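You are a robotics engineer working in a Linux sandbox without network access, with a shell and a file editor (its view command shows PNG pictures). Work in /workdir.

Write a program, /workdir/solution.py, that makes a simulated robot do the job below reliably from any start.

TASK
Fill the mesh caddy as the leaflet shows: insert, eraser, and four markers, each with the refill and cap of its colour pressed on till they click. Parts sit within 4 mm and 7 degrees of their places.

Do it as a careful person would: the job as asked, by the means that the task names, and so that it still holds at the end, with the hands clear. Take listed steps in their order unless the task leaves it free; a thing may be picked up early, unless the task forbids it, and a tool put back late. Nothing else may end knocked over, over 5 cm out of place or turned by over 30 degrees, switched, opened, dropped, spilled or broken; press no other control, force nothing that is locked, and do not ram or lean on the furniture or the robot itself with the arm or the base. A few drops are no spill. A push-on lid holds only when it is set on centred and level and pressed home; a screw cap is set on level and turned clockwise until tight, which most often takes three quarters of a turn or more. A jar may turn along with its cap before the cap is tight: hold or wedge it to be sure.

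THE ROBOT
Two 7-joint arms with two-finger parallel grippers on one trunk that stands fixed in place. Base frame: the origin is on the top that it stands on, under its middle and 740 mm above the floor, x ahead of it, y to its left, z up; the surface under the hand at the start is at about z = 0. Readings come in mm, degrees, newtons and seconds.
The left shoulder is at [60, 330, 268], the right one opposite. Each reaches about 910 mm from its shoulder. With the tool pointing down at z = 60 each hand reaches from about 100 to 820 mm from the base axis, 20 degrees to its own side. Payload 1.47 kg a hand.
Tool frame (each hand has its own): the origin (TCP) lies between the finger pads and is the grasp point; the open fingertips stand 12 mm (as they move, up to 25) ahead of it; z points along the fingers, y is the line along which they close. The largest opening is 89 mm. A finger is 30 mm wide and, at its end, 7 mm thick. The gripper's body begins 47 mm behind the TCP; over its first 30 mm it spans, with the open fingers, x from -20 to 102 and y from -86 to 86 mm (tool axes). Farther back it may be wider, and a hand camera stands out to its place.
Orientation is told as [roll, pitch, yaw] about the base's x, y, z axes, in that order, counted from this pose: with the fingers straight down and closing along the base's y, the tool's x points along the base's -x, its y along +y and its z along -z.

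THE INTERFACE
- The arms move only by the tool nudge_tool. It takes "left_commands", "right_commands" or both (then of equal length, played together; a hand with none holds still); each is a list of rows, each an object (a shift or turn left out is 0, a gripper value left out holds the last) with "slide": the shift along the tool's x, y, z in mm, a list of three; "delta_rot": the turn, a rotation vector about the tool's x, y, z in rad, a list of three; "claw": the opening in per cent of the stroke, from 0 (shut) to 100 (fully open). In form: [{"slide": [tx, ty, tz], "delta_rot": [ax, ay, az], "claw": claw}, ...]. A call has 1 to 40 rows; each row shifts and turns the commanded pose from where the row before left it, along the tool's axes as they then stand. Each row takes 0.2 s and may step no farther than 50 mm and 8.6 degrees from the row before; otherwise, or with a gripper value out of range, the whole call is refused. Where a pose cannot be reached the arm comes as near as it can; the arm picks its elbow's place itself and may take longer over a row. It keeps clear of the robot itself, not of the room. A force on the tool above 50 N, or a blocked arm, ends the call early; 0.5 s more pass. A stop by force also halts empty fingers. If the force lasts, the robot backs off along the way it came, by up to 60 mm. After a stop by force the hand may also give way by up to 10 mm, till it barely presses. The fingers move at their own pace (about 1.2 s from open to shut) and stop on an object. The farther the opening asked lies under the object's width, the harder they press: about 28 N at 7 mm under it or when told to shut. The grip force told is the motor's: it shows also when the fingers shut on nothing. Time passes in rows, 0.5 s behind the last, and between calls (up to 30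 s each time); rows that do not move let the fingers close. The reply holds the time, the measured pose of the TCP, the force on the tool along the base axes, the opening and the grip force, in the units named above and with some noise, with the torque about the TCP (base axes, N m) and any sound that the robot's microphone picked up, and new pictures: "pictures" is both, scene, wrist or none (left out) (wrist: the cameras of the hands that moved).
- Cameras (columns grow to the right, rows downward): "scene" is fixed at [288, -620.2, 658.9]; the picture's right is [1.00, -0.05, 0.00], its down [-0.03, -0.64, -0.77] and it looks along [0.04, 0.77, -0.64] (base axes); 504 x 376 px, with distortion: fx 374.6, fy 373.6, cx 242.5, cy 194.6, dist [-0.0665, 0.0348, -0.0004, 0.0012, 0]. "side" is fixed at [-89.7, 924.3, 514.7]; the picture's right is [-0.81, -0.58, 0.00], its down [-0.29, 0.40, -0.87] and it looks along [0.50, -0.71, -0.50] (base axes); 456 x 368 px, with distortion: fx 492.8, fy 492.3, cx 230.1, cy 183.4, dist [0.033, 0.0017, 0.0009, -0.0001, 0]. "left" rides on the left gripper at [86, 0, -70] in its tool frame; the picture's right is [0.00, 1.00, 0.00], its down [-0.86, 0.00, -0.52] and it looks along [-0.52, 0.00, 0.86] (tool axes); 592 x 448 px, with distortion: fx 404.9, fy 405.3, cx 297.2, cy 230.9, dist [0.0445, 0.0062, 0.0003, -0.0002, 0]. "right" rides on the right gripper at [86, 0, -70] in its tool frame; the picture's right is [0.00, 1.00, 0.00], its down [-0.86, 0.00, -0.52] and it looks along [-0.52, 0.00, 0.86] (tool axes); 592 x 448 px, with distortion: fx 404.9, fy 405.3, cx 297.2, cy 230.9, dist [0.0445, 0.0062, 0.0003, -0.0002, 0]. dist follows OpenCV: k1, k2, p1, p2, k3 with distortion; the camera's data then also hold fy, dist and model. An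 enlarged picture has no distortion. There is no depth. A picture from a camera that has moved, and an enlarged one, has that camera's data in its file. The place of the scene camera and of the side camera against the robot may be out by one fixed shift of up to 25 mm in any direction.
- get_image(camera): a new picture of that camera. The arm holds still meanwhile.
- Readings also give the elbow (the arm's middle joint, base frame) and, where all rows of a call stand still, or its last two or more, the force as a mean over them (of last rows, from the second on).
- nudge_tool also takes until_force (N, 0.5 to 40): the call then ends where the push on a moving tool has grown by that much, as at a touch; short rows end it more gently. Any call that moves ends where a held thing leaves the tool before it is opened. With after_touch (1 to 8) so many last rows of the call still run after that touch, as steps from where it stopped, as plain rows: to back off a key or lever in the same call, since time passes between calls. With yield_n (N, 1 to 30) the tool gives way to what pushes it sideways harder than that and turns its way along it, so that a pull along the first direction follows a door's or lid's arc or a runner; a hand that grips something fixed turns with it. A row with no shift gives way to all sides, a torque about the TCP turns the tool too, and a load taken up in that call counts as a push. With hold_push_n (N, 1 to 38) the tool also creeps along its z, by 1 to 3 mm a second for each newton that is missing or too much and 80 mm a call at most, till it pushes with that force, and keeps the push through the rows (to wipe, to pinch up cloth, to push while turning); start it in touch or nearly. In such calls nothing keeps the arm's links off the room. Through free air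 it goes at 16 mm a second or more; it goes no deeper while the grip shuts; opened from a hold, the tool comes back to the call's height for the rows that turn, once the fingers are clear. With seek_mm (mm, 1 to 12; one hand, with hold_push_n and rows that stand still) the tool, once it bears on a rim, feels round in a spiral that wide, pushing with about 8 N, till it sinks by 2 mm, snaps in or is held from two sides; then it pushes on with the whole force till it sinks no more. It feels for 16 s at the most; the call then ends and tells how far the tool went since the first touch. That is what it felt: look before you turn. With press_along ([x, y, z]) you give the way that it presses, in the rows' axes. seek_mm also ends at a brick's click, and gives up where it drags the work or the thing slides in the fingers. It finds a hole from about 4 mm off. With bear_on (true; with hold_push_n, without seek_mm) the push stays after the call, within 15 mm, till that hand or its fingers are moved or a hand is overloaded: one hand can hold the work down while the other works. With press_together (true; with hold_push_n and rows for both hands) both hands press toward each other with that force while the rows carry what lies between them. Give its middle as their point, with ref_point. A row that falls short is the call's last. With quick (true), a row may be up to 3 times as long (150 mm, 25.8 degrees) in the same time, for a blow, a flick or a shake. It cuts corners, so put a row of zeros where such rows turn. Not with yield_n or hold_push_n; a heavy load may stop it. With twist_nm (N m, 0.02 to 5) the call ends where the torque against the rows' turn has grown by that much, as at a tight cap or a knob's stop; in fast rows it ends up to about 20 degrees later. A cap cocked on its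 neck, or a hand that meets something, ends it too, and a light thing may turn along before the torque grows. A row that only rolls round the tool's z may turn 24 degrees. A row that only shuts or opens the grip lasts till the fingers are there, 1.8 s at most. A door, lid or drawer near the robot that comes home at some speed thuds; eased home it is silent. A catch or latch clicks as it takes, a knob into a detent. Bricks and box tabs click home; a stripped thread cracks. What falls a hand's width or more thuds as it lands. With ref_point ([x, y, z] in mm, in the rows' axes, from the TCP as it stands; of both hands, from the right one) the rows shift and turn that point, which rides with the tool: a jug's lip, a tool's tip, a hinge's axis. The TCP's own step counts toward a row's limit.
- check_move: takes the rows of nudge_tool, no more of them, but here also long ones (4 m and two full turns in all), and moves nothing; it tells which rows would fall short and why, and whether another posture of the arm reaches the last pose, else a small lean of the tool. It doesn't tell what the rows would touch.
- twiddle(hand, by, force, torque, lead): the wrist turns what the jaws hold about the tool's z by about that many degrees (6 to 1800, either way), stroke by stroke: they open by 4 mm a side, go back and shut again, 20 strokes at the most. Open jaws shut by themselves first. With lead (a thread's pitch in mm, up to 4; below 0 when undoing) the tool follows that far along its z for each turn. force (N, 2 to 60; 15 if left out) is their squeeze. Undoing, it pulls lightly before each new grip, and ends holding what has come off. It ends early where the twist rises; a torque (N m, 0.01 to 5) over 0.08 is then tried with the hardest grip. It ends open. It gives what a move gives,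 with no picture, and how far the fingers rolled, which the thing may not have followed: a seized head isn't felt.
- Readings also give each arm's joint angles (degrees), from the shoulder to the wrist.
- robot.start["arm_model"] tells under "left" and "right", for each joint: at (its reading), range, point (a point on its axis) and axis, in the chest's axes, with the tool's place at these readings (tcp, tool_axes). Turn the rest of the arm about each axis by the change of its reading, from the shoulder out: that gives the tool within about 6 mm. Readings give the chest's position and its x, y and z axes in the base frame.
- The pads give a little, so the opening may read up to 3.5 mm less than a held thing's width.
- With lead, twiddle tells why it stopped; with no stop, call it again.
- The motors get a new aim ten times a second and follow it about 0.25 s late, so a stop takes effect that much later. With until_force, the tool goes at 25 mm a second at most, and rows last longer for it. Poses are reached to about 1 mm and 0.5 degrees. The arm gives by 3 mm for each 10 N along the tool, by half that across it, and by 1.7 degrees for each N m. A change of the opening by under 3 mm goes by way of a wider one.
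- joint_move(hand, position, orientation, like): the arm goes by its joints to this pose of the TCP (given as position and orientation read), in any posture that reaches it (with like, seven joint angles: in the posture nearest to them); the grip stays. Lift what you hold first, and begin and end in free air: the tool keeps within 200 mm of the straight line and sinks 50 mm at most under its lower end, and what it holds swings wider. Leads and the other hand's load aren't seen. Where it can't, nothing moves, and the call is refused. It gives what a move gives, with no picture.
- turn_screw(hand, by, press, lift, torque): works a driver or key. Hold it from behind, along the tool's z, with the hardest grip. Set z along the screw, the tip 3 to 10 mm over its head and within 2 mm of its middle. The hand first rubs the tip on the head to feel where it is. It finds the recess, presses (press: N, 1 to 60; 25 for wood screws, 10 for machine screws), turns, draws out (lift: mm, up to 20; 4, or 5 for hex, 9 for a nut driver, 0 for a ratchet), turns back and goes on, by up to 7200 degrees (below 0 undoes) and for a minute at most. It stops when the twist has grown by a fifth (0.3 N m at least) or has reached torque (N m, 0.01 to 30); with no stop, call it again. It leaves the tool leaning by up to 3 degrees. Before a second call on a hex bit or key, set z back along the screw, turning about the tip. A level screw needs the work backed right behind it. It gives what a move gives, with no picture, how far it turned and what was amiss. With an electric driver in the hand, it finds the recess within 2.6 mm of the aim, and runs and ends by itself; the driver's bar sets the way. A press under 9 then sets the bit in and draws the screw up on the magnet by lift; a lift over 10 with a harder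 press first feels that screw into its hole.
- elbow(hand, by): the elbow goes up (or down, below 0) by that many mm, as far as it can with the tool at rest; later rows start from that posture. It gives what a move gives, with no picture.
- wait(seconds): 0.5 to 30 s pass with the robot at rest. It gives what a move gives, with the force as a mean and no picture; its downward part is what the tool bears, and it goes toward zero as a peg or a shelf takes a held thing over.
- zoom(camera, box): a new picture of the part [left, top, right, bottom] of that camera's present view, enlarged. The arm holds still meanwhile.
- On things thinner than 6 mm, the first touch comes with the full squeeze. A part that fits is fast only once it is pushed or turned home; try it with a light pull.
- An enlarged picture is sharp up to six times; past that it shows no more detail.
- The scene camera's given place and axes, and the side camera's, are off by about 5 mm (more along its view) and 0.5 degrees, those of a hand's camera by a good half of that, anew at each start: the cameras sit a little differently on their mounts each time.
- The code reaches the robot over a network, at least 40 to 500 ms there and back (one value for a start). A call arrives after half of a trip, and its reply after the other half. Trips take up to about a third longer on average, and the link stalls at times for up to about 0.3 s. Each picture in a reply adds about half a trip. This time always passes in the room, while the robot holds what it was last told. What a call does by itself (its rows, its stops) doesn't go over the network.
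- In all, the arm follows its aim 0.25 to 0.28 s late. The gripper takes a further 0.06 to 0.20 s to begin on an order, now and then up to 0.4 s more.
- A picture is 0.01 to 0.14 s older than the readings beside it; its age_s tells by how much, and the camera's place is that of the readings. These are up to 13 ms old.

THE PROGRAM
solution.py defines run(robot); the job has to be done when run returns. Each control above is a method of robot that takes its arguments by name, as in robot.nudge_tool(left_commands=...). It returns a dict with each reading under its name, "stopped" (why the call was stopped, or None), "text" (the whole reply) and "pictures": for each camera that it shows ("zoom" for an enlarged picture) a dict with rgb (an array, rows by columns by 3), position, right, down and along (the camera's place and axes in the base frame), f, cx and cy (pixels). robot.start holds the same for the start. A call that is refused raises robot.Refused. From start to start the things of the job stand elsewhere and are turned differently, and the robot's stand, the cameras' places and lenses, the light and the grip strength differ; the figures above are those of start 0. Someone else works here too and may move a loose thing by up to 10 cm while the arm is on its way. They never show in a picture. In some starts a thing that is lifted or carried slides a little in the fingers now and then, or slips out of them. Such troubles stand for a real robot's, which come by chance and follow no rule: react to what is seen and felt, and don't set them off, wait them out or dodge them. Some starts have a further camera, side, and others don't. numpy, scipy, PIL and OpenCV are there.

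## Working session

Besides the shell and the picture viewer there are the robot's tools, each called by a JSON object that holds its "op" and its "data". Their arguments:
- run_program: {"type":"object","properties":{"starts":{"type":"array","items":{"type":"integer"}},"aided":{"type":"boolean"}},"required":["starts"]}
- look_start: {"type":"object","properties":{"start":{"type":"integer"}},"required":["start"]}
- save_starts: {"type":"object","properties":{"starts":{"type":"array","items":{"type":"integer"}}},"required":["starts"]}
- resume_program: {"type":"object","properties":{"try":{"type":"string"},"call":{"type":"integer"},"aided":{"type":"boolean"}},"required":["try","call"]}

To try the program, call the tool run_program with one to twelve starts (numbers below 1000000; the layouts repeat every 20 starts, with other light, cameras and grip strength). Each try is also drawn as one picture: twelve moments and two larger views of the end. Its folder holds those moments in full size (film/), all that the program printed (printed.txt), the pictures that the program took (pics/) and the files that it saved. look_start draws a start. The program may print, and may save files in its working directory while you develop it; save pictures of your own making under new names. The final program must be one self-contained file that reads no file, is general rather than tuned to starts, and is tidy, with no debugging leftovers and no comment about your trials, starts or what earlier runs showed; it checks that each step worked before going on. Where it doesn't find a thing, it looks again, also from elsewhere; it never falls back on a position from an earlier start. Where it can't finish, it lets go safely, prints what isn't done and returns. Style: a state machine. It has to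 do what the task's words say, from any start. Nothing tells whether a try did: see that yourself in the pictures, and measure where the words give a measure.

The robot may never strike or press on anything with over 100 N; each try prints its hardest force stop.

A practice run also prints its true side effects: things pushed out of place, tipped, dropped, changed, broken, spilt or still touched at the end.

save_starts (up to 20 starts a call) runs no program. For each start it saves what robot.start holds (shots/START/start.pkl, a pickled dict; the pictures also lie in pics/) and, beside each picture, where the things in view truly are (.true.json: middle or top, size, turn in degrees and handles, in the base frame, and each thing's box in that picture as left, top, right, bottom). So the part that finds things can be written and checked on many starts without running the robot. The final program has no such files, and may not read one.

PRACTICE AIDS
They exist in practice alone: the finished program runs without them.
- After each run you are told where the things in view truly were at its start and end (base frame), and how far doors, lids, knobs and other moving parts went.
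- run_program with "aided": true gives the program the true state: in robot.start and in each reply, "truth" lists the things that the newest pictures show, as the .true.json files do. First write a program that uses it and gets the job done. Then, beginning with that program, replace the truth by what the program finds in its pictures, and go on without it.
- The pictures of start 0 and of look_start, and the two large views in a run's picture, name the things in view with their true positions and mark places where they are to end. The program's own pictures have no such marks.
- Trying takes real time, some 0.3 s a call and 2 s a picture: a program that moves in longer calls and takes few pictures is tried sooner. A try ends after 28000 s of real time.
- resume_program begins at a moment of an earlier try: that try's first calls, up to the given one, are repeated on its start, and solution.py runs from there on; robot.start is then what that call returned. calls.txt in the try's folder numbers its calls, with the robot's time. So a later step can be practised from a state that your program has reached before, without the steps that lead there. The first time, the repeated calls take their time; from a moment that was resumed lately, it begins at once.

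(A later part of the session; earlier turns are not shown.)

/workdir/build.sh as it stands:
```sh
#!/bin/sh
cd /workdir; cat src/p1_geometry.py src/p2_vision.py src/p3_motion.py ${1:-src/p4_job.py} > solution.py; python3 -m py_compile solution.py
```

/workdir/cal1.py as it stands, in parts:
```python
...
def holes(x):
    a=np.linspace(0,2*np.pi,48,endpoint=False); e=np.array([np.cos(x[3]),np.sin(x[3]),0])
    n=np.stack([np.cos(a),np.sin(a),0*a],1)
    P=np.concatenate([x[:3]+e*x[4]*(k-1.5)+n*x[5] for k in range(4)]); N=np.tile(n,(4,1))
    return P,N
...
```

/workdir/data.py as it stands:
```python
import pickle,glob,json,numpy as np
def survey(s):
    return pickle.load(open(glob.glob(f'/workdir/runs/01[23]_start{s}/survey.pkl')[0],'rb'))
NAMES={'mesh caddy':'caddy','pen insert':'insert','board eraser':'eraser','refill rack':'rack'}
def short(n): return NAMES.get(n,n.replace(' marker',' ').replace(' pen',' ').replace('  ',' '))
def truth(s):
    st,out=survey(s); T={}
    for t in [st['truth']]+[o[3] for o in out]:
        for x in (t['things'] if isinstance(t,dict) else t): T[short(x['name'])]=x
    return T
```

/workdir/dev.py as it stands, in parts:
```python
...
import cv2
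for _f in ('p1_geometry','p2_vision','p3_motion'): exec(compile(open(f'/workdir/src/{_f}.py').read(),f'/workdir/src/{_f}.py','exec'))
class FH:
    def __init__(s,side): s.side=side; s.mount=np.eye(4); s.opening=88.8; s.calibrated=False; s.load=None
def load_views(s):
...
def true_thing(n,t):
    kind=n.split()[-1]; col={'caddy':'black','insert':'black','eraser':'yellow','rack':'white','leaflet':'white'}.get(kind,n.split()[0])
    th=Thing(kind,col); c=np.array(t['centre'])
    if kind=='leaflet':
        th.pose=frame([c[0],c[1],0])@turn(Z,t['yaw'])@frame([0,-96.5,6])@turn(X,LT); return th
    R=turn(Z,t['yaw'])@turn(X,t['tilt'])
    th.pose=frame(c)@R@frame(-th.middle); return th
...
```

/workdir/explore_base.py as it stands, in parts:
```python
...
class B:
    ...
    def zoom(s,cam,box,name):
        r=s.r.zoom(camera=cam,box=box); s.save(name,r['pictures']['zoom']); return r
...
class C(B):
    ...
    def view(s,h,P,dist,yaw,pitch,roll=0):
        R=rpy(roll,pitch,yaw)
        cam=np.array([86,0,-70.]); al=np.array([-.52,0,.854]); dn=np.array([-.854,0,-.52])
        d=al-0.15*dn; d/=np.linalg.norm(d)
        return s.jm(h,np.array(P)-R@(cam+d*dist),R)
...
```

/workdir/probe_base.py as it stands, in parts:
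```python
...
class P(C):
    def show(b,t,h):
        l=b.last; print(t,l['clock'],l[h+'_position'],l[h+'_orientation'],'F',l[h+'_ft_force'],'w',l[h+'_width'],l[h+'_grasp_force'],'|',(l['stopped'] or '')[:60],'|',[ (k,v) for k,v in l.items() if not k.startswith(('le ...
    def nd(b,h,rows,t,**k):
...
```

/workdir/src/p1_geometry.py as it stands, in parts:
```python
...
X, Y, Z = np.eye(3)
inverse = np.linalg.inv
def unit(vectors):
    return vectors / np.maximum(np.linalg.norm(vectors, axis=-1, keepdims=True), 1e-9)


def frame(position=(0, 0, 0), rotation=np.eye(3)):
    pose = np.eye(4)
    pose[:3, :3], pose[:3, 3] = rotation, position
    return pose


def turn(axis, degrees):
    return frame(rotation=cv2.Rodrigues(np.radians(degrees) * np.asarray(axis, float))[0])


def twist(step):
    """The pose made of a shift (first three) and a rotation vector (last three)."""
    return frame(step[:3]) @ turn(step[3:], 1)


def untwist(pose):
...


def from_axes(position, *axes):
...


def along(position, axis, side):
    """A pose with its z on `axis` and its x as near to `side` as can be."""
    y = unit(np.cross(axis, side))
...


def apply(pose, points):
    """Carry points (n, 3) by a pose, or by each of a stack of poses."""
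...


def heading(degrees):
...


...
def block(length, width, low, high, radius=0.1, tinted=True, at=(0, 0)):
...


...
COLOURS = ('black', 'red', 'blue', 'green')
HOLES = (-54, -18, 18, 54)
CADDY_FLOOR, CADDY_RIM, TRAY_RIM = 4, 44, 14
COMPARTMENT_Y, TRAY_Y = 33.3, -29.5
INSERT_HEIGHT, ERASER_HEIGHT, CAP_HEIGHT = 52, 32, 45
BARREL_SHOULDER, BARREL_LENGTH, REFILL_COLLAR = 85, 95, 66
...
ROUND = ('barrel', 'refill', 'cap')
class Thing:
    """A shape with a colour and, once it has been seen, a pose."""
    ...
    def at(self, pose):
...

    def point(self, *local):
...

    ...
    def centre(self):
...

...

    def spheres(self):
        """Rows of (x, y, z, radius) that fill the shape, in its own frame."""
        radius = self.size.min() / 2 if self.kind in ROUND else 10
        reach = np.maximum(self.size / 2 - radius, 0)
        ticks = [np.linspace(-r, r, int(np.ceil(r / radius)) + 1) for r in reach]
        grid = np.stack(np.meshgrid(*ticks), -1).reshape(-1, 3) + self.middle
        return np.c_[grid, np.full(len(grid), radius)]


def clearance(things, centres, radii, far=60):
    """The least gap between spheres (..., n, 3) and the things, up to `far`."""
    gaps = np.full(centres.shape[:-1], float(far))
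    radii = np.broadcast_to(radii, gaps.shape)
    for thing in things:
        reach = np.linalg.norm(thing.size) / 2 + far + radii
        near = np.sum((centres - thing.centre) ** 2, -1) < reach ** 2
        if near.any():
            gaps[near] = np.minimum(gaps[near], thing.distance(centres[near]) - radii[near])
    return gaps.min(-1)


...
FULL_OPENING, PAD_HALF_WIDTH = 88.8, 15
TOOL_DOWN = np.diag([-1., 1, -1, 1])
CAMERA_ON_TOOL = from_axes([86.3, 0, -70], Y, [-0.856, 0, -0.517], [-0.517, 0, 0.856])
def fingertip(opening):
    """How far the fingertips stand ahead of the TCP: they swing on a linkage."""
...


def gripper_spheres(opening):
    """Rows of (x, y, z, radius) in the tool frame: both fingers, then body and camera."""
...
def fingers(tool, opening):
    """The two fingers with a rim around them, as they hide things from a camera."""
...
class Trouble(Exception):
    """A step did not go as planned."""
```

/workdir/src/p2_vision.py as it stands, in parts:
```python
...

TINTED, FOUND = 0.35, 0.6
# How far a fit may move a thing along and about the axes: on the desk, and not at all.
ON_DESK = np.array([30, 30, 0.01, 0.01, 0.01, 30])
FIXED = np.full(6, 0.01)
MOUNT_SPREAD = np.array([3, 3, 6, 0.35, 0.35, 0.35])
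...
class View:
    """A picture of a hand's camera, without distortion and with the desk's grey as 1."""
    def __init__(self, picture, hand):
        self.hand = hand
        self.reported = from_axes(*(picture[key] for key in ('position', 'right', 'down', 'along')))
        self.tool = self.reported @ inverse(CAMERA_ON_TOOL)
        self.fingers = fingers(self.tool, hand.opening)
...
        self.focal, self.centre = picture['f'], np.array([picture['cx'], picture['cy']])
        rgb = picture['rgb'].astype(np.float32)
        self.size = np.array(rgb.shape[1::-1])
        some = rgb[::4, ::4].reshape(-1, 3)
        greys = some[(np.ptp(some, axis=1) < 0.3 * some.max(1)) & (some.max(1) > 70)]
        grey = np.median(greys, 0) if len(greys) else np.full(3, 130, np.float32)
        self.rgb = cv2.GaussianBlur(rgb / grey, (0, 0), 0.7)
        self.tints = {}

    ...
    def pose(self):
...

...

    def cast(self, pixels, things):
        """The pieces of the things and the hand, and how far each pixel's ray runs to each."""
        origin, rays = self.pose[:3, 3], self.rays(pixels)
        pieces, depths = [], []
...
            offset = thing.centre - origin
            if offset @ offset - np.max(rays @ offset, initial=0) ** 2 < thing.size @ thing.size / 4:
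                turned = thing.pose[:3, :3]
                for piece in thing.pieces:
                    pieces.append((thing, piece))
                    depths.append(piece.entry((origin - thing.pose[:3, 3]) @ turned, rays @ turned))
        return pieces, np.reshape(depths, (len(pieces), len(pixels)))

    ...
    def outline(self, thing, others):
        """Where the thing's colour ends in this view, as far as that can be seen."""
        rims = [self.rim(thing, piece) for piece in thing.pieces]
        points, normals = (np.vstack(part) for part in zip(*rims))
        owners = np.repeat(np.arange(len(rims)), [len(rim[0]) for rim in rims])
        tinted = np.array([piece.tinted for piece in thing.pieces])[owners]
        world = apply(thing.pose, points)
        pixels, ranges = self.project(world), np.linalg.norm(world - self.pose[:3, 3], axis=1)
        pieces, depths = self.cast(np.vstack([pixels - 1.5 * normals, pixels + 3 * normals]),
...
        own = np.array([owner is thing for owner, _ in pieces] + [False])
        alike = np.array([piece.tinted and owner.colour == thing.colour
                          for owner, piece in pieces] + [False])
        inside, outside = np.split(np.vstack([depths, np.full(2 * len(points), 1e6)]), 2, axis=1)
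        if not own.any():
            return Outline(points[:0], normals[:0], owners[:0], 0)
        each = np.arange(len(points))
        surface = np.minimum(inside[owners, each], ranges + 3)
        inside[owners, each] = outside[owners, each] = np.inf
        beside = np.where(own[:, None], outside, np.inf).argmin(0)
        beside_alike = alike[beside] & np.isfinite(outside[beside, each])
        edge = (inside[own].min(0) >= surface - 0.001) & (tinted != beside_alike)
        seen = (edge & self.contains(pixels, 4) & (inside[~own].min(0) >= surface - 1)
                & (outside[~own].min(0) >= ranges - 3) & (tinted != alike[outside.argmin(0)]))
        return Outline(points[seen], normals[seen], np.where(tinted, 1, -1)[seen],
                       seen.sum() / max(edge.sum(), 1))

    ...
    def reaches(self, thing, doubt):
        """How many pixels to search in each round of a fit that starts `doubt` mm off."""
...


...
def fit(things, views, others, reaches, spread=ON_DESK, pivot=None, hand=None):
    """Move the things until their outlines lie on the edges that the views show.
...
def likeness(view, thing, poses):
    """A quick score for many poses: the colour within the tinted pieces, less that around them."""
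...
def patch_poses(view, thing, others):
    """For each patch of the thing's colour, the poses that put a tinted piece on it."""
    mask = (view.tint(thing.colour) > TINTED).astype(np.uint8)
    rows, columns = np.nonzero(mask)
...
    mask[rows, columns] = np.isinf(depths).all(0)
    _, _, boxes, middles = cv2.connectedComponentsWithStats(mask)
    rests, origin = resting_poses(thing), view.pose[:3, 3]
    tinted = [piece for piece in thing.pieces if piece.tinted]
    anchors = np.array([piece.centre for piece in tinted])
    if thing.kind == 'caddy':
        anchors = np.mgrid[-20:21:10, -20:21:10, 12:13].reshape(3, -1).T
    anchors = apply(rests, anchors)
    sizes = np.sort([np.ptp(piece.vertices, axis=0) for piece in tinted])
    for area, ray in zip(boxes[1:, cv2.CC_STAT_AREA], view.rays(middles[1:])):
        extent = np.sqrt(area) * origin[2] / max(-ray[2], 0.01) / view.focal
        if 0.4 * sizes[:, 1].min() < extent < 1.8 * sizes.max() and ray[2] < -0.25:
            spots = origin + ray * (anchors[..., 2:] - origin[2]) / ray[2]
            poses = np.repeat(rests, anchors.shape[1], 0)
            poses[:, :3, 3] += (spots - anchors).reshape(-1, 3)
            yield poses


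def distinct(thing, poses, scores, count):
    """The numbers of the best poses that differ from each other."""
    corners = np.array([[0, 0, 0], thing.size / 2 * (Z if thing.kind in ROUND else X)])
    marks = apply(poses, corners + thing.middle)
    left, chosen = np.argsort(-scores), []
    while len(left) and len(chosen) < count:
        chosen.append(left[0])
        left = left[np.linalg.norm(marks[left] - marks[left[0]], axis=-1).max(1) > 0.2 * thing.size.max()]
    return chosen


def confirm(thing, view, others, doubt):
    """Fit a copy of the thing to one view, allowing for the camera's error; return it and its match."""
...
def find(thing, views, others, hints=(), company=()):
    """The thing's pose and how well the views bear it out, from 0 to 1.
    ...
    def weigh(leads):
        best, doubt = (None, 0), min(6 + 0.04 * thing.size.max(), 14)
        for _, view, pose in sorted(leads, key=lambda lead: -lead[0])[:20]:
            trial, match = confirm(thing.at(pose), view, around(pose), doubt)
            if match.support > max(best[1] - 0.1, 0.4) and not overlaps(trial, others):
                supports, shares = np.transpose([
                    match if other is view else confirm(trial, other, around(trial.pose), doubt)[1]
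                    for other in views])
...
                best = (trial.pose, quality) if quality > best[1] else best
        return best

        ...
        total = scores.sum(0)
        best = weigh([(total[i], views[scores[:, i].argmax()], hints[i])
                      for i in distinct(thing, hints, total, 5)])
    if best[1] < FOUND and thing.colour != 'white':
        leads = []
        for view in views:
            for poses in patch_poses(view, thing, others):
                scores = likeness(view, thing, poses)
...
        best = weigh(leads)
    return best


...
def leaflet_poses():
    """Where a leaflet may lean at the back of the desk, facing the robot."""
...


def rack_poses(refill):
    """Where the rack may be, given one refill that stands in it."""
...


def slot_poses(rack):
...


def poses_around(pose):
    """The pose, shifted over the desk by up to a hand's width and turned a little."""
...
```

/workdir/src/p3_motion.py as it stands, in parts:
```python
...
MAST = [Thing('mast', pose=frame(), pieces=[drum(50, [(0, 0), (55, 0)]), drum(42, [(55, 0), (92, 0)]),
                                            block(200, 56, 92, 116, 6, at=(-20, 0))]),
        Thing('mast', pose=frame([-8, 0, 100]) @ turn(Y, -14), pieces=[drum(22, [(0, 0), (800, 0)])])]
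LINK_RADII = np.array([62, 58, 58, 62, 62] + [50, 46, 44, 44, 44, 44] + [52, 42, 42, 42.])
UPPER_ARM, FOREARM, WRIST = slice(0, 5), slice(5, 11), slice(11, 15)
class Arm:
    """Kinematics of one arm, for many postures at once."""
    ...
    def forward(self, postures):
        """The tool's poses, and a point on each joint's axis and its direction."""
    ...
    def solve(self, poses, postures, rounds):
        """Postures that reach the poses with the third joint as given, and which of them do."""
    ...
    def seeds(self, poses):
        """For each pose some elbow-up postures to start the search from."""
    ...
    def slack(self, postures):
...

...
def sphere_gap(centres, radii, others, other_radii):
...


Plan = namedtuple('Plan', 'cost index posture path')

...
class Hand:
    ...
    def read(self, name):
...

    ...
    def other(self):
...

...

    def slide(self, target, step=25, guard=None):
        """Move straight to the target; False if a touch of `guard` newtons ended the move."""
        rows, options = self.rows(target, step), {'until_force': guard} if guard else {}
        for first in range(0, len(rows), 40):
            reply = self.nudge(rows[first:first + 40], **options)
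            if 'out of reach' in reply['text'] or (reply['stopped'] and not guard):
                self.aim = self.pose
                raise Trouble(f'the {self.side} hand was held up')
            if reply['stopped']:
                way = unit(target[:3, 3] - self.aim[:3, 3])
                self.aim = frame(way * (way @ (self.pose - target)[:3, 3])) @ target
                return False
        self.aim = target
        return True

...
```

```bash
cd /workdir && python3 - <<'E'
import re
p='src/p2_vision.py'; s=open(p).read()
s=s.replace("""        self.fingers = fingers(self.tool, hand.opening)
""","""        self.fingers = fingers(self.tool, hand.opening)
        self.load = hand.load and hand.load.at(self.tool @ hand.hold)
""")
s=s.replace("""    def cast(self, pixels, things):
        \"\"\"The things' pieces, and how far the ray of each pixel runs to each of them.\"\"\"
        origin, rays = self.pose[:3, 3], self.rays(pixels)
        pieces, depths = [], []
        for thing in things:
""","""    def cast(self, pixels, things):
        \"\"\"The pieces of the things and the hand, and how far each pixel's ray runs to each.\"\"\"
        origin, rays = self.pose[:3, 3], self.rays(pixels)
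        pieces, depths = [], []
        for thing in filter(None, dict.fromkeys([*things, self.fingers, self.load])):
""")
s=s.replace("[thing, self.fingers, *others])","[thing, *others])")
s=s.replace("""    hiding = [view.fingers] + [other for other in others if other.kind != 'rack']
    depths = view.cast(np.c_[columns, rows], hiding)[1]
""","""    depths = view.cast(np.c_[columns, rows], [other for other in others if other.kind != 'rack'])[1]
""")
s=s.replace("leads += [(scores[i], view, poses[i]) for i in distinct(thing, poses, scores, 4)]",
"leads += [(scores[i], view, poses[i]) for i in {0, *distinct(thing, poses, scores, 4)}]")
s=s.replace("quality = supports @ shares / max(shares.sum(), 0.5)","quality = supports @ shares / max(shares.sum(), 0.8 if thing.kind == 'cap' else 0.5)")
open(p,'w').write(s)
s=open('dev.py').read().replace("s.calibrated=False","s.calibrated=False; s.load=None"); open('dev.py','w').write(s)
E
python3 /tmp/t2.py 2 4 5 13 16 11
```

```text
2 11.2 
4 10.5 
5 12.0 
13 10.9 
16 14.4 black cap q=0.46 e=353,0; black cap q=0.46 e=353,0
11 11.4 red cap q=0.59 e=4,0; red cap q=0.59 e=4,0
leaflet good q [0.72 0.76 0.87] bad [] t 0.66
caddy good q [0.87 0.89 0.92] bad [] t 2.6
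insert good q [1. 1. 1.] bad [] t 1.43
eraser good q [0.93 0.94 0.98] bad [] t 0.45
cap good q [0.59 0.98 1.  ] bad [0.46 0.46] t 0.57
barrel good q [0.85 0.89 0.93] bad [] t 0.79
refill good q [0.81 0.87 0.93] bad [] t 0.18
rack good q [0.93 0.95 0.98] bad [] t 0.22
```

```bash
cd /workdir && python3 - <<'E'
p='src/p1_geometry.py'; s=open(p).read()
s=s.replace('''    def spheres(self):
        """Rows of (x, y, z, radius) that fill the shape, in its own frame."""''','''    def spheres(self, pose):
        """Rows of (x, y, z, radius) that fill the shape at that pose."""''')
s=s.replace("return np.c_[grid, np.full(len(grid), radius)]","return np.c_[apply(pose, grid), np.full(len(grid), radius)]")
s=s.replace("""        reach = np.linalg.norm(thing.size) / 2 + far + radii
        near = np.sum((centres - thing.centre) ** 2, -1) < reach ** 2
        if near.any():
""","""        reach = np.linalg.norm(thing.size) / 2 + far + radii
        near = np.einsum('...i,...i', *2 * [centres - thing.centre]) < reach ** 2
        if near.any():
""")
open(p,'w').write(s)

p='src/p3_motion.py'; s=open(p).read()
a=s.index("Plan = namedtuple")
s=s[:a]+'''# A path lists the poses of a tool on its way down: high, near and at the work.
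Plan = namedtuple('Plan', 'cost posture path')


def paths_to(works, rise, spheres, slant=0):
    """Paths down to the poses (n, 4, 4); the upper leg may slant along the tool."""
    near = frame(rise) @ works
    lowest = (apply(near, spheres[:, :3])[..., 2] - spheres[:, 3]).min(-1, keepdims=True)
    high = near.copy()
    high[:, :3, 3] += np.maximum(SAFE_HEIGHT - lowest, 30) * (Z - slant * works[:, :3, 2] * [1, 1, 0])
    return np.stack([high, near, works], 1)


def swept(paths, gripper, load=None):
    """The centres and radii of the spheres along each path; a load counts down to the near pose."""
    legs = [np.linspace(paths[:, i], paths[:, i + 1], 5, axis=1)[:, 1:] for i in range(paths.shape[1] - 1)]
    poses = np.concatenate([paths[:, :1], *legs], 1)
    sets = [(poses, gripper)] + ([] if load is None else [(poses[:, :5], load)])
    return (np.concatenate([apply(at, spheres[:, :3]).reshape(len(paths), -1, 3) for at, spheres in sets], 1),
            np.concatenate([np.tile(spheres[:, 3], at.shape[1]) for at, spheres in sets]))


def rows_between(start, end, step):
    """Rows for nudge_tool that lead in a straight line from one pose to the other."""
    way = untwist(inverse(start) @ end)
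    count = int(np.ceil(max(np.linalg.norm(way[:3]) / step, np.linalg.norm(way[3:]) / 6, 1)))
    return [{'slide': (way[:3] @ turn(way[3:], i / count)[:3, :3] / count).tolist(),
             'delta_rot': np.radians(way[3:] / count).tolist()} for i in range(count)]


class Hand:
    """One arm with its gripper and camera."""

    def __init__(self, desk, side):
        self.desk, self.side = desk, side
        start = desk.readings
        self.arm = Arm(start['arm_model'][side],
                       from_axes(start['chest position'], *start['chest axes']))
        self.mirror = np.array([1, np.sign(self.arm.shoulder[1]), 1])
        self.trim = np.eye(4)       # from the read pose to the one that the camera reports
        self.mount = np.eye(4)      # from the reported pose of the camera to its true one
        self.calibrated = False
        self.aim = self.pose        # where the last order leads
        self.path = []              # the way by which the hand came down
        self.load, self.hold = None, None   # the thing in the fingers, its pose in the tool frame

    def read(self, name):
        return np.array(self.desk.readings[f'{self.side}_{name}'], float)

    @property
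    def pose(self):
        rotation = Rotation.from_euler('xyz', self.read('orientation'), degrees=True)
        return frame(self.read('position'), rotation.as_matrix()) @ TOOL_DOWN @ self.trim

    @property
    def opening(self):
        return float(self.read('width'))

    @property
    def posture(self):
        return self.read('joint angles')

    @property
    def other(self):
        return next(hand for hand in self.desk.hands if hand is not self)

    def spheres(self):
        """The gripper and its load as rows of (x, y, z, radius) in the tool frame."""
        spheres = gripper_spheres(self.opening)
        return np.vstack([self.load.spheres(self.hold), spheres]) if self.load else spheres

    def view(self):
        """A picture with the arm at rest; it also tells where the tool is better than the readings do."""
        self.desk.call('wait', seconds=0.5)
        rows, columns = self.desk.robot.start['pictures'][self.side]['rgb'].shape[:2]
        reply = self.desk.robot.zoom(camera=self.side, box=[0, 0, columns, rows])
        view = View(reply['pictures']['zoom'], self)
        self.trim = self.trim @ inverse(self.pose) @ view.tool
        return view

    # Planning

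    def robot_gap(self, postures, spheres, with_other=True):
        """The least gap between the moving parts of this arm and the rest of the robot."""
        tools, links = self.arm.links(postures)
        hand, radii = apply(tools, spheres[:, :3]), spheres[:, 3]
        outer = np.concatenate([links[:, FOREARM.start:], hand], 1)
        outer_radii = np.r_[LINK_RADII[FOREARM.start:], radii]
        gaps = [clearance([self.arm.column, self.other.arm.column, *MAST], outer, outer_radii),
                sphere_gap(outer[:, 5:], outer_radii[5:], links[:, :3], LINK_RADII[:3] - 8),
                sphere_gap(hand, radii, links[:, FOREARM], LINK_RADII[FOREARM])]
        if with_other:
            tool, other_links = self.other.arm.links(self.other.posture[None])
            other_hand = self.other.spheres()[::-1][:12]
            gaps.append(sphere_gap(
                np.concatenate([links, hand[:, ::4]], 1), np.r_[LINK_RADII, radii[::4]],
                np.concatenate([other_links, apply(tool, other_hand[:, :3])], 1),
                np.r_[LINK_RADII, other_hand[:, 3] + 30]) - 20)
        return np.min(gaps, 0)

    def crowding(self, paths, gripper, load=None, ignore=None, margin=1):
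        """For each path a cost for passing close to things; infinite where it touches any."""
        centres, radii = swept(paths, gripper, load)
        middle = paths[:, 1:2, :3, 3].mean() if False else paths[..., :3, 3].mean((0, 1))
        span = np.linalg.norm(centres - middle, axis=-1).max() + 70
        gaps = np.array([clearance([thing], centres, radii, 40) for thing in (*self.desk.obstacles(ignore), *MAST)
                         if thing.distance(middle) < span] + [np.full(len(paths), 40)])
        costs = (np.sum(30 / (np.maximum(gaps, 0) + 2) - 30 / 42, 0)
                 + 0.3 * (10 - clearance([BACK_CORNERS], centres, radii, 10)))
        return np.where((gaps.min(0) >= margin) & ((centres[..., 2] - radii).min(1) > 0.5), costs, np.inf)

    def plan(self, paths, costs, gripper, load=None, ignore=None, margin=1):
        """Plans for the paths (n, k, 4, 4) that the arm can follow without touching, cheapest first."""
        costs = costs + self.crowding(paths, gripper, load, ignore, margin)
        order, plans = np.argsort(costs)[:np.isfinite(costs).sum()], []
        while len(order) and len(plans) < 8:
            batch, order = order[:40], order[40:]
            plans += self.postures_for(paths[batch], costs[batch], gripper, self.desk.obstacles(ignore))
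        return sorted(plans, key=lambda plan: plan.cost)

    def postures_for(self, paths, costs, gripper, obstacles):
        postures, styles = self.arm.seeds(paths[:, -1])
        rows = np.repeat(np.arange(len(paths)), styles)
        worst = np.zeros(len(rows))
        for stage in reversed(range(paths.shape[1])):
            first = stage == paths.shape[1] - 1
            solved, good = self.arm.solve(paths[rows, stage], postures, 22 if first else 9)
            good &= (self.arm.slack(solved) > 5) & (first | (np.abs(solved - postures).max(1) < 50))
            rows, postures, worst = rows[good], solved[good], worst[good]
            if not len(rows):
                return []
            links = self.arm.links(postures)[1]
            room = np.minimum(clearance(obstacles, links, LINK_RADII),
                              (links[..., 2] - LINK_RADII).min(1))
            gap = self.robot_gap(postures, gripper, with_other=False)
            strain = (200 / np.maximum(room, 1) + 100 / (np.maximum(gap, 0) + 4)
                      + 60 / self.arm.slack(postures) + 0.06 * np.abs(postures[:, 2])
                      + 0.02 * np.abs(postures[:, 4]) + 60 / (np.abs(postures[:, 5]) + 5)
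                      + 150 / np.maximum(np.abs(postures[:, 3]) - 20, 1))
            good = (room > 8) & (gap > 2)
            rows, postures, worst = rows[good], postures[good], np.maximum(worst, strain)[good]
            if not len(rows):
                return []
        total = costs[rows] + worst + 0.01 * np.abs(postures - self.posture).sum(1)
        best = [min(np.flatnonzero(rows == row), key=total.__getitem__) for row in np.unique(rows)]
        return [Plan(total[i], postures[i], paths[rows[i]]) for i in best]

    def sweep_is_free(self, start, end):
        """Whether the joints can turn evenly from one posture to the other."""
        postures = np.linspace(start, end, int(np.abs(end - start).max() / 3) + 3)
        tools, links = self.arm.links(postures)
        track = tools[:, :3, 3]
        chord = unit(track[-1] - track[0])
        swing = np.linalg.norm(track - track[0] - np.outer((track - track[0]) @ chord, chord), axis=1)
        if swing.max() > 170 or track[:, 2].min() < min(track[0, 2], track[-1, 2]) - 35:
            return False
        spheres = self.spheres()
        room = clearance([*self.desk.obstacles(), DESK_TOP, BACK_CORNERS],
                         np.concatenate([links, apply(tools, spheres[:, :3])], 1),
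                         np.r_[LINK_RADII, spheres[:, 3]])
        gap = self.robot_gap(postures, spheres)
        return (room.min() >= min(25, room[0] - 2, room[-1] - 2)
                and gap.min() >= min(12, gap[0] - 2, gap[-1] - 2))

    def route(self, goal):
        """Postures that lead to the goal by free sweeps, or None."""
        start = self.posture
        if self.sweep_is_free(start, goal):
            return [goal]
        random = np.random.default_rng(0)
        for spread in np.linspace(5, 40, 120):
            stops = np.linspace(start, goal, random.integers(3, 5))
            stops[1:-1] += random.normal(0, spread, 7) * [1, 1, 0.3, 1, 0.5, 1, 0.5]
            if self.arm.slack(stops[1:-1]).min() > 5 and all(map(self.sweep_is_free, stops, stops[1:])):
                return list(stops[1:])
        return None

    # Moving

    def travel(self, plans):
        """Go to the high end of the first of the plans that the robot accepts."""
        self.path = []
        for plan in plans[:8]:
            route = self.route(plan.posture)
            if route is None:
                continue
            try:
                for posture in route[:-1]:
                    self.swing(self.arm.forward(posture[None])[0][0], posture)
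                self.swing(plan.path[0], plan.posture)
            except self.desk.robot.Refused:
                continue
            if self.can_follow(plan.path):
                self.path = plan.path
                return
        raise Trouble(f'the {self.side} arm finds no way to the work')

    def visit(self, poses, costs, margin=1):
        """Go to the best of the poses."""
        self.travel(self.plan(np.array(poses)[:, None], np.array(costs, float), self.spheres(), margin=margin))

    def park(self):
        place = PARKING * self.mirror
        if np.linalg.norm(self.pose[:3, 3] - place) > 20:
            self.visit([frame(place) @ turn(Z, yaw) @ TOOL_DOWN for yaw in range(0, 360, 30)], [0] * 12)

    def swing(self, pose, posture):
        orientation = Rotation.from_matrix((pose @ TOOL_DOWN)[:3, :3]).as_euler('xyz', degrees=True)
        reply = self.desk.call('joint_move', hand=self.side, position=pose[:3, 3].tolist(),
                               orientation=orientation.tolist(), like=posture.tolist())
        self.aim = self.pose if reply['stopped'] else pose
        if reply['stopped']:
            raise Trouble(f'the {self.side} arm was stopped on its way')

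    def nudge(self, rows, **options):
        return self.desk.call('nudge_tool', **{f'{self.side}_commands': rows}, **options)

    def can_follow(self, path):
        rows = [row for start, end in zip(path, path[1:]) for row in rows_between(start, end, 20)]
        return not rows or 'would fall short' not in self.desk.robot.check_move(
            **{f'{self.side}_commands': rows})['text']

    def slide(self, target, step=25, guard=None):
        """Move straight to the target; False if a touch of `guard` newtons ended the move."""
        rows, options = rows_between(self.aim, target, step), {'until_force': guard} if guard else {}
        for first in range(0, len(rows), 40):
            reply = self.nudge(rows[first:first + 40], **options)
            if 'out of reach' in reply['text'] or (reply['stopped'] and not guard):
                self.aim = self.pose
                raise Trouble(f'the {self.side} hand was held up')
            if reply['stopped']:
                way = unit(target[:3, 3] - self.aim[:3, 3])
                self.aim = frame(way * (way @ (self.pose - target)[:3, 3])) @ target
                return False
        self.aim = target
        return True

    def settle(self, points, tolerance=0.4):
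        """Take out the arm's error, as measured at points of the tool frame.

        The arm ignores tiny orders, so each correction goes by way of a short rise.
        """
        up = 2 * self.aim[2, :3]
        for _ in range(6):
            if np.abs((apply(self.aim, points) - apply(self.pose, points)) * [1, 1, 0.5]).max() < tolerance:
                return
            error = 0.7 * untwist(inverse(self.pose) @ self.aim)
            self.nudge([{'slide': (error[:3] + up).tolist(), 'delta_rot': np.radians(error[3:]).tolist()},
                        {'slide': (-up).tolist()}])

    def open_to(self, opening):
        if abs(opening - self.opening) > 1:
            self.nudge([{'claw': float(np.clip(100 * opening / FULL_OPENING, 0, 100))}])

    def rise(self, height):
        """Go straight up until nothing of the hand and its load is under that height."""
        spheres = self.spheres()
        lift = height - (apply(self.aim, spheres[:, :3])[:, 2] - spheres[:, 3]).min()
        if lift > 2:
            self.slide(frame(lift * Z) @ self.aim)

    def withdraw(self):
        """Go back up the way that the hand came down."""
        for pose, step in zip(self.path[-2::-1], (8, 20)):
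            if pose[2, 3] > self.aim[2, 3] + 1:
                self.slide(pose, step)
        self.path = []
'''
s=s.replace("paths[:, 1:2, :3, 3].mean() if False else ","")
s=s.replace("LINK_RADII = np.array(","""DESK_TOP = Thing('desk', pose=frame(), pieces=[block(3000, 3000, -50, 0)])
# Boxes stand in the back corners; the hand keeps out of them as far as its work allows.
BACK_CORNERS = Thing('corners', pose=frame(), pieces=[block(300, 500, 0, 95, at=(670, y)) for y in (-520, 520)])
SAFE_HEIGHT = 150
PARKING = np.array([300, 480, 340])
LINK_RADII = np.array(""",1)
open(p,'w').write(s)
E
cat > src/p4_desk.py <<'E'


# ---------------------------------------------------------------------- desk

# Rounds of camera places with the spots that they look at, for the left hand.
STATIONS = [
    [((330, 440, 440), (330, 440, 0)), ((360, 170, 440), (380, 170, 0)), ((270, 100, 430), (200, 100, 0))],
    [((230, 170, 400), (90, 170, 0)), ((240, 500, 400), (130, 470, 0))],
    [((350, 60, 440), (520, 60, 0)), ((420, 430, 440), (520, 430, 0)), ((330, 560, 440), (330, 660, 0))],
]
# What stands in for the things that have not been found yet.
UNSEEN = Thing('unseen', pose=frame([400, 0, 0]), pieces=[block(600, 1400, 0, 140)])
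UNSEEN_LEAFLET = Thing('unseen', pose=frame([700, 0, 0]), pieces=[block(300, 1400, 0, 270)])


def camera_poses(position, spot):
    """Tool poses that put the camera there, looking at the spot, for each roll of the picture."""
    axis = unit(np.subtract(spot, position))
    return [along(position, axis, heading(roll)) @ inverse(CAMERA_ON_TOOL) for roll in range(0, 360, 15)]


class Desk:
    """The robot's hands and latest readings, and what is known of the things on the desk."""

    def __init__(self, robot):
        self.robot, self.readings, self.sounds = robot, robot.start, []
        self.hands = [Hand(self, side) for side in ('left', 'right')]
        self.leaflet, self.rack = Thing('leaflet', 'white'), Thing('rack', 'white')
        self.caddy, self.insert = Thing('caddy', 'black'), Thing('insert', 'black')
        self.eraser = Thing('eraser', 'yellow')
        self.barrels, self.refills, self.caps = (
            [Thing(kind, colour) for colour in COLOURS] for kind in ROUND)
        black, red, blue, green = self.refills
        # In the order of the search: each thing found helps to tell the later ones.
        self.things = [self.leaflet, self.caddy, self.insert, self.eraser, *self.caps, *self.barrels,
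                       red, self.rack, green, blue, black]
        self.seats = {}         # what a thing sits in, and its pose there
        self.last_poses = {}    # where lost things were
        self.views = []         # the pictures of the latest survey

    def call(self, control, **arguments):
        self.readings = getattr(self.robot, control)(**arguments)
        if self.readings.get('heard'):
            self.sounds.append(str(self.readings['heard']))
        return self.readings

    # What is known

    def known(self, ignore=None):
        return [thing for thing in self.things if thing.pose is not None and thing is not ignore]

    def unknown(self):
        loads = [hand.load for hand in self.hands]
        return [thing for thing in self.things
                if thing.pose is None and thing not in self.seats and thing not in loads]

    def missing(self):
        return [thing for thing in self.unknown() if thing not in (self.leaflet, self.rack)]

    def obstacles(self, ignore=None):
        return (self.known(ignore) + [UNSEEN] * bool(self.missing())
                + [UNSEEN_LEAFLET] * (self.leaflet.pose is None))

    def scenery(self, thing):
        """What may hide the thing or stand behind it in a picture."""
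        return [*self.known(thing), *MAST, *(hand.arm.column for hand in self.hands)]

    def riders(self, thing, pose=np.eye(4)):
        """Copies of all that sits in the thing, posed in its frame."""
        return [copy for rider, (base, seat) in self.seats.items() if base is thing
                for copy in (rider.at(pose @ seat), *self.riders(rider, pose @ seat))]

    def put(self, thing, pose):
        """Note a thing's pose, or None for one that is lost or taken; what sits in it goes along."""
        if pose is None and thing.pose is not None:
            self.last_poses[thing] = thing.pose
        if pose is not None and thing in self.seats:
            base = self.seats[thing][0]
            self.seats[thing] = base, inverse(base.pose) @ pose
        thing.pose = pose
        for rider, (base, seat) in list(self.seats.items()):
            if base is thing:
                self.put(rider, None if pose is None else pose @ seat)

    def seat(self, thing, base, pose):
        self.seats[thing] = base, pose
        self.put(thing, base.pose @ pose)

    def unseat(self, thing):
        self.seats.pop(thing, None)
        self.put(thing, None)

    # Looking

    def review(self, view):
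        """Bring the loose things that the view shows up to date; return those that are gone."""
        gone = []
        for thing in self.known(self.leaflet):
            if thing.pose is not None and thing not in self.seats:
                trial, match = confirm(thing, view, self.scenery(thing), 8)
                if match.share > 0.4 and match.support > FOUND:
                    self.put(thing, trial.pose)
                elif match.share > 0.4 and match.support < LOST:
                    gone.append(thing)
        for thing in gone:
            self.put(thing, None)
        return gone

    def hints(self, thing):
        standing = [refill for refill in self.refills
                    if refill.pose is not None and refill.upright and refill not in self.seats]
        if thing is self.leaflet:
            return leaflet_poses()
        if thing is self.rack and standing:
            return rack_poses(standing[0])
        if thing.kind == 'refill' and self.rack.pose is not None:
            return slot_poses(self.rack)
        if thing in self.last_poses and thing.kind not in ROUND:
            return poses_around(self.last_poses[thing])
        return ()

    def search(self, views, needed):
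        for thing in 2 * self.unknown():
            if thing.pose is None:
                pose, quality = find(thing, views, self.scenery(thing), self.hints(thing), self.riders(thing))
                if quality > needed:
                    self.put(thing, pose)

    def look(self, hand):
        """Look from where the hand is; it is a trouble if something has been moved."""
        view = hand.view()
        gone = self.review(view)
        if gone:
            self.search([view], SURE)
            raise Trouble(f'the {gone[0].name} is not where it was')
        return view

    def survey(self):
        """Look over the desk from above, and from further places as long as something is missing."""
        self.views = []
        for stations in STATIONS:
            for hand in sorted(self.hands, key=lambda hand: -hand.other.pose[1, 3] * hand.other.mirror[1]):
                hand.other.park()
                for position, spot in np.array(stations) * hand.mirror:
                    poses = camera_poses(position, spot)
                    hand.visit(poses, [8 * abs(pose[0, 1]) for pose in poses])
                    self.views.append(hand.view())
                    self.review(self.views[-1])
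            self.search(self.views, FOUND)
            if not self.missing():
                return
        raise Trouble(f'the {self.missing()[0].name} is nowhere to be seen')

    def calibrate(self, hand):
        """Find how the camera sits on the hand, from near and far views of the insert's holes."""
        hand.other.park()
        hand.open_to(FULL_OPENING)
        spot, views = self.insert.point(0, 0, INSERT_HEIGHT), []
        rays = [Z] + [Z + slope * heading(yaw) for slope in (0.35, 0.7) for yaw in range(0, 360, 45)]
        for distance in (290, 185, 185, 290, 185, 185):
            poses = np.array([pose for ray in rays for pose in camera_poses(spot + distance * unit(ray), spot)])
            taken = np.array([view.tool for view in views]).reshape(-1, 1, 4, 4)
            alike = (np.sum(taken[..., :3, :3] * poses[:, :3, :3], (-1, -2)) + 1) / 4
            hand.visit(poses, 25 * np.sum(alike ** 4, 0) + 10 * (1 + poses[:, 2, 2]), margin=35)
            views.append(self.look(hand))
        trial, others = self.insert.at(self.insert.pose), self.scenery(self.insert)
        fit([trial], views, others, [16, 10, 6, 4, 3, 3, 3], hand=hand)
        if min(view.match(trial, others, 1.2).support for view in views) < FOUND:
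            hand.mount = np.eye(4)
            raise Trouble(f'the views of the {hand.side} camera do not agree')
        hand.calibrated = True
        self.put(self.insert, trial.pose)
        for view in self.views + views:
            if view.hand is hand:
                self.review(view)

    def refine(self, thing, views, spread):
        """Fit a thing closely to the views; return how well the last one bears it out."""
        trial, others = thing.at(thing.pose), self.scenery(thing)
        fit([trial], views, others, views[-1].reaches(trial, 1.5 * spread[0]), spread)
        match = views[-1].match(trial, others)
        if match.support > FOUND:
            self.put(thing, trial.pose)
        return match

    def refine_hold(self, view):
        """See how the load sits in the fingers now: it can slide and turn between the pads."""
        load, others = view.load, self.scenery(None)
        pivot = view.tool @ frame((fingertip(view.hand.opening) - 10) * Z)

        def fitted(pose, doubt):
            load.pose = pose
            fit([load], [view], others, view.reaches(load, 2 * doubt),
                np.array([doubt, 0.01, doubt, 0.01, doubt, 0.01]), pivot)
            return view.match(load, others).support, load.pose

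        held = load.pose
        support, pose = fitted(held, 0.3)
        if support < SURE:
            slides = np.mgrid[-15:16:3, :1, -9:22:3, :1, -40:41:4, :1].reshape(6, -1).T
            poses = pivot @ np.array([twist(slide) for slide in slides]) @ inverse(pivot) @ held
            scores = likeness(view, load, poses)
            tries = [fitted(start, 3) for start in (held, *poses[distinct(load, poses, scores, 6, 4)])]
            support, pose = max([(support + 0.1, pose), *tries], key=lambda result: result[0])
        load.pose = pose
        view.hand.hold = inverse(view.tool) @ pose
        return support
E
cat > src/p5_job.py <<'E'


# ----------------------------------------------------------------------- job

# width: between the pads. upright, lying: where along the part the pads take it, as a
# height and its growth with the tool's lean. entry: how far over its seat it first meets
# what takes it. inside: how far over its seat it is surely in. drops: how far over its
# seat it may be let go to keep the fingers clear. play: the step of a search for the hole.
Handling = namedtuple('Handling', 'width upright lying entry inside drops play')
HANDLING = {
    'insert': Handling(46, (38, 15), None, 40, 28, (2, 4, 6, 10), 0.8),
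    'barrel': Handling(21, (62, 11), (54, 30), 52, 38, (0, 4, 10, 20), 2),
    'refill': Handling(16.2, (67.5, 5), (76, 0), 66, 54, (0, 10, 25), 1.3),
    'cap': Handling(22.5, (25, 0), (12, 21), 38, 12, (0,), 1.5),
    'eraser': Handling(50, (15, 10), None, 20, 3, (), 1),
}
CLICKING = ('refill', 'cap')
FINGER_ROOM, LIFT, HOVER = 10, 45, 6
HARDEST_PUSH = 20
MOST_SETBACKS = 8
# Where to try next after meeting a rim, in steps of the play along the tool's x and y.
SEARCH = [(0, 0), (0, 0), (1, 0), (-1, 0), (0, 1), (0, -1), (2, 0), (-2, 0), (1, 1), (-1, -1), (1, -1), (-1, 1)]

Step = namedtuple('Step', 'part base seat')


def spins(part):
    """The turns about its axis that leave a part looking the same."""
    return np.array([turn(Z, angle) for angle in range(0, 360, 15 if part.kind in ROUND else 180)])


def gripper_around(part):
    """The spheres of the gripper, both shut on the part and opened from it."""
    width = HANDLING[part.kind].width
    return np.vstack([gripper_spheres(width)[:-12], gripper_spheres(width + FINGER_ROOM)])


def grasps(part):
    """The ways to take a part, cheapest first: a cost, the tool's pose on it, and its spins.

    The tool leans in the plane of the pads; a lean below 0 brings the camera lower.
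    """
    handling = HANDLING[part.kind]
    tool = TOOL_DOWN @ frame(-fingertip(handling.width) * Z)
    if part.upright:
        for cost, lean in ((0, 0), (2, -15), (4, 15), (5, -30), (9, 30), (10, -45), (16, 45), (18, -60)):
            height = np.dot(handling.upright, [1, abs(np.sin(np.radians(lean)))])
            yield cost, frame(height * Z) @ turn(Y, lean) @ tool, spins(part)
    elif handling.lying:
        for cost, lean in ((0, -40), (1, -50), (2, -30), (3, -60), (6, -75), (10, -90), (16, 90), (16, 75)):
            side = np.sign(lean)
            corner = [-side * (handling.width / 2 - 1.5), 0,
                      np.dot(handling.lying, [1, abs(np.sin(np.radians(lean)))])]
            spin = inverse(part.pose) @ along(part.pose[:3, 3], part.axis, side * Z)
            yield cost, frame(corner) @ turn(Y, lean) @ tool @ frame(-side * PAD_HALF_WIDTH * X), spin[None]


def landings(step):
    """The poses, in the frame of its base, in which a part may be let go, with their costs."""
    if step.part.kind != 'eraser':
        return [(3 * drop, frame(drop * Z) @ step.seat) for drop in HANDLING[step.part.kind].drops]
    # The gripper has to lean away from the markers: the outer edge is set down first.
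    edge = frame(-step.part.size[1] / 2 * Y)
    return [(roll - 16, step.seat @ frame(1.2 * Y) @ edge @ turn(X, roll) @ inverse(edge))
            for roll in (16, 19, 22, 26)]


class Job:
    """The state machine: each state is a method that returns the next state."""

    def __init__(self, robot):
        desk = self.desk = Desk(robot)
        self.stages = [
            [Step(desk.insert, desk.caddy, frame([0, COMPARTMENT_Y, CADDY_FLOOR]))],
            [Step(barrel, desk.insert, frame(x * X)) for barrel, x in zip(desk.barrels, HOLES)],
            [Step(refill, barrel, frame((BARREL_LENGTH - REFILL_COLLAR) * Z))
             for refill, barrel in zip(desk.refills, desk.barrels)],
            [Step(cap, barrel, frame(BARREL_SHOULDER * Z)) for cap, barrel in zip(desk.caps, desk.barrels)],
            [Step(desk.eraser, desk.caddy, frame([0, TRAY_Y, CADDY_FLOOR]))],
        ]
        self.done = set()
        self.setbacks = 0       # since the last step was done
        self.step = self.hand = self.plans = None
        self.grasp = None       # the tool's pose in the frame of the part to be taken
        self.landing = None     # the part's pose in the frame of its base when it is let go
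        self.misses = 0         # how often the part has met a rim
        self.clicked = False

    def run(self):
        state = self.begin
        while state:
            try:
                state = state()
            except (Trouble, self.desk.robot.Refused) as trouble:
                print(f'Setback: {trouble}.')
                self.setbacks += 1
                state = self.recover if self.setbacks <= MOST_SETBACKS else self.give_up

    # Plans

    def plan_taking(self, hand, part, grasp, turns):
        gripper, load = gripper_around(part), part.spheres(inverse(grasp))
        works = part.pose @ turns @ grasp
        paths = [paths_to(works, LIFT * Z, np.vstack([gripper, load]), slant) for slant in (0, 1.2)]
        return hand.plan(np.vstack(paths), np.repeat([0., 3], len(works)), gripper, load, part)

    def paths_to_seat(self, step, hold, poses):
        """The tool's paths for poses of the part in the frame of its base."""
        rise = HANDLING[step.part.kind].entry + HOVER - (poses[:, 2, 3] - step.seat[2, 3]).clip(0, 25)
        works = step.base.pose @ poses @ inverse(hold)
        return paths_to(works, np.outer(rise, step.base.axis), step.part.spheres(hold))

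    def plan_seating(self, hand, step, hold):
        costs, poses = zip(*landings(step))
        turns = spins(step.part)
        paths = self.paths_to_seat(step, hold, np.vstack([pose @ turns for pose in poses]))
        return hand.plan(paths, np.repeat(costs, len(turns)), gripper_around(step.part),
                         step.part.spheres(hold), step.part)

    def best_way(self, step):
        """The hand and the plans for taking the part so that it can also be seated, or None."""
        best, least = None, np.inf
        for hand in sorted(self.desk.hands, key=lambda hand: -step.part.centre[1] * hand.mirror[1]):
            for cost, grasp, turns in grasps(step.part):
                cost += 0.02 * np.linalg.norm(step.part.centre - hand.arm.shoulder)
                taking = cost + 20 < least and self.plan_taking(hand, step.part, grasp, turns)
                if taking and cost + taking[0].cost + 10 < least:
                    seating = self.plan_seating(hand, step, inverse(grasp))
                    if seating and cost + taking[0].cost + seating[0].cost < least:
                        best, least = (hand, taking), cost + taking[0].cost + seating[0].cost
        return best

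    def open_steps(self):
        """What is left of the first unfinished stage, the seats that are hardest to reach first."""
        for stage in self.stages:
            steps = [step for step in stage if step.part not in self.done]
            if steps:
                side = sum(step.part.centre[1] for step in steps)
                shoulder = self.desk.hands[int(side < 0)].arm.shoulder
                return sorted(steps, key=lambda step: -np.linalg.norm((step.base.pose @ step.seat)[:3, 3] - shoulder))
        return []

    # Checks

    def holds_part(self):
        return abs(self.hand.opening - HANDLING[self.step.part.kind].width) < 4.5

    def check_grip(self):
        if not self.holds_part():
            raise Trouble(f'the {self.step.part.name} is not in the fingers')

    def height_over_seat(self):
        seat = self.step.base.pose @ self.step.seat
        return (self.hand.pose @ self.hand.hold - seat)[:3, 3] @ self.step.base.axis

    def come_down(self, pose):
        if not self.hand.slide(pose, 5, guard=5):
            raise Trouble(f'the {self.hand.side} hand met something on its way down')

    # States

    def begin(self):
        for hand in self.desk.hands:
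            hand.rise(290)
        return self.survey

    def survey(self):
        self.desk.survey()
        return self.carry if self.hand and self.hand.load else self.choose

    def choose(self):
        """Pick the next part, the hand for it and the way to take it."""
        steps = self.open_steps()
        if not steps:
            return self.finish
        for self.step in steps:
            way = self.best_way(self.step)
            if way:
                self.hand, self.plans = way
                return self.calibrate if self.uncalibrated() else self.approach
        raise Trouble(f'there is no way to take and seat the {steps[0].part.name}')

    def uncalibrated(self):
        """The hands whose cameras have to be calibrated now, while the insert's holes are free."""
        return [hand for hand in self.desk.hands
                if not hand.calibrated and (hand is self.hand or self.desk.insert in self.done)]

    def calibrate(self):
        for hand in self.uncalibrated():
            self.desk.calibrate(hand)
        return self.choose

    def approach(self):
        """Come down to just over the part and see exactly where it is."""
        hand, part = self.hand, self.step.part
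        hand.other.park()
        hand.travel(self.plans)
        hand.open_to(HANDLING[part.kind].width + FINGER_ROOM)
        planned, path = part.pose, hand.path
        views = [self.desk.look(hand)]
        self.come_down((part.pose @ inverse(planned) @ path)[1])
        views.append(self.desk.look(hand))
        leaning = part.kind == 'refill' and part.upright
        if self.desk.refine(part, views, IN_SOCKET if leaning else NEARLY_STILL).support < FOUND:
            self.desk.unseat(part)
            raise Trouble(f'the {part.name} is not where it was')
        self.grasp = inverse(planned) @ path[-1]
        hand.path = part.pose @ inverse(planned) @ path
        if np.isinf(hand.crowding(hand.path[None], gripper_around(part), ignore=part, margin=0)[0]):
            raise Trouble(f'there is too little room around the {part.name}')
        return self.grip

    def grip(self):
        hand, part = self.hand, self.step.part
        work = hand.path[-1]
        self.come_down(work + 0.2 * (hand.path[1] - work))
        hand.settle(fingertip(hand.opening) * Z[None])
        if not hand.slide(work, 2, guard=4) and hand.pose[2, 3] - work[2, 3] > 3:
            raise Trouble(f'the fingers met something at the {part.name}')
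        hand.open_to(0)
        self.check_grip()
        # The pads centre and align the part; only the error in their plane remains.
        error = untwist(inverse(hand.pose) @ work) * [1, 0, 1, 0, 1, 0]
        hand.load, hand.hold = part, twist(error) @ inverse(self.grasp)
        resting = part in self.desk.seats and part.kind in CLICKING
        self.desk.unseat(part)
        self.misses, self.clicked = 0, False
        self.desk.sounds.clear()
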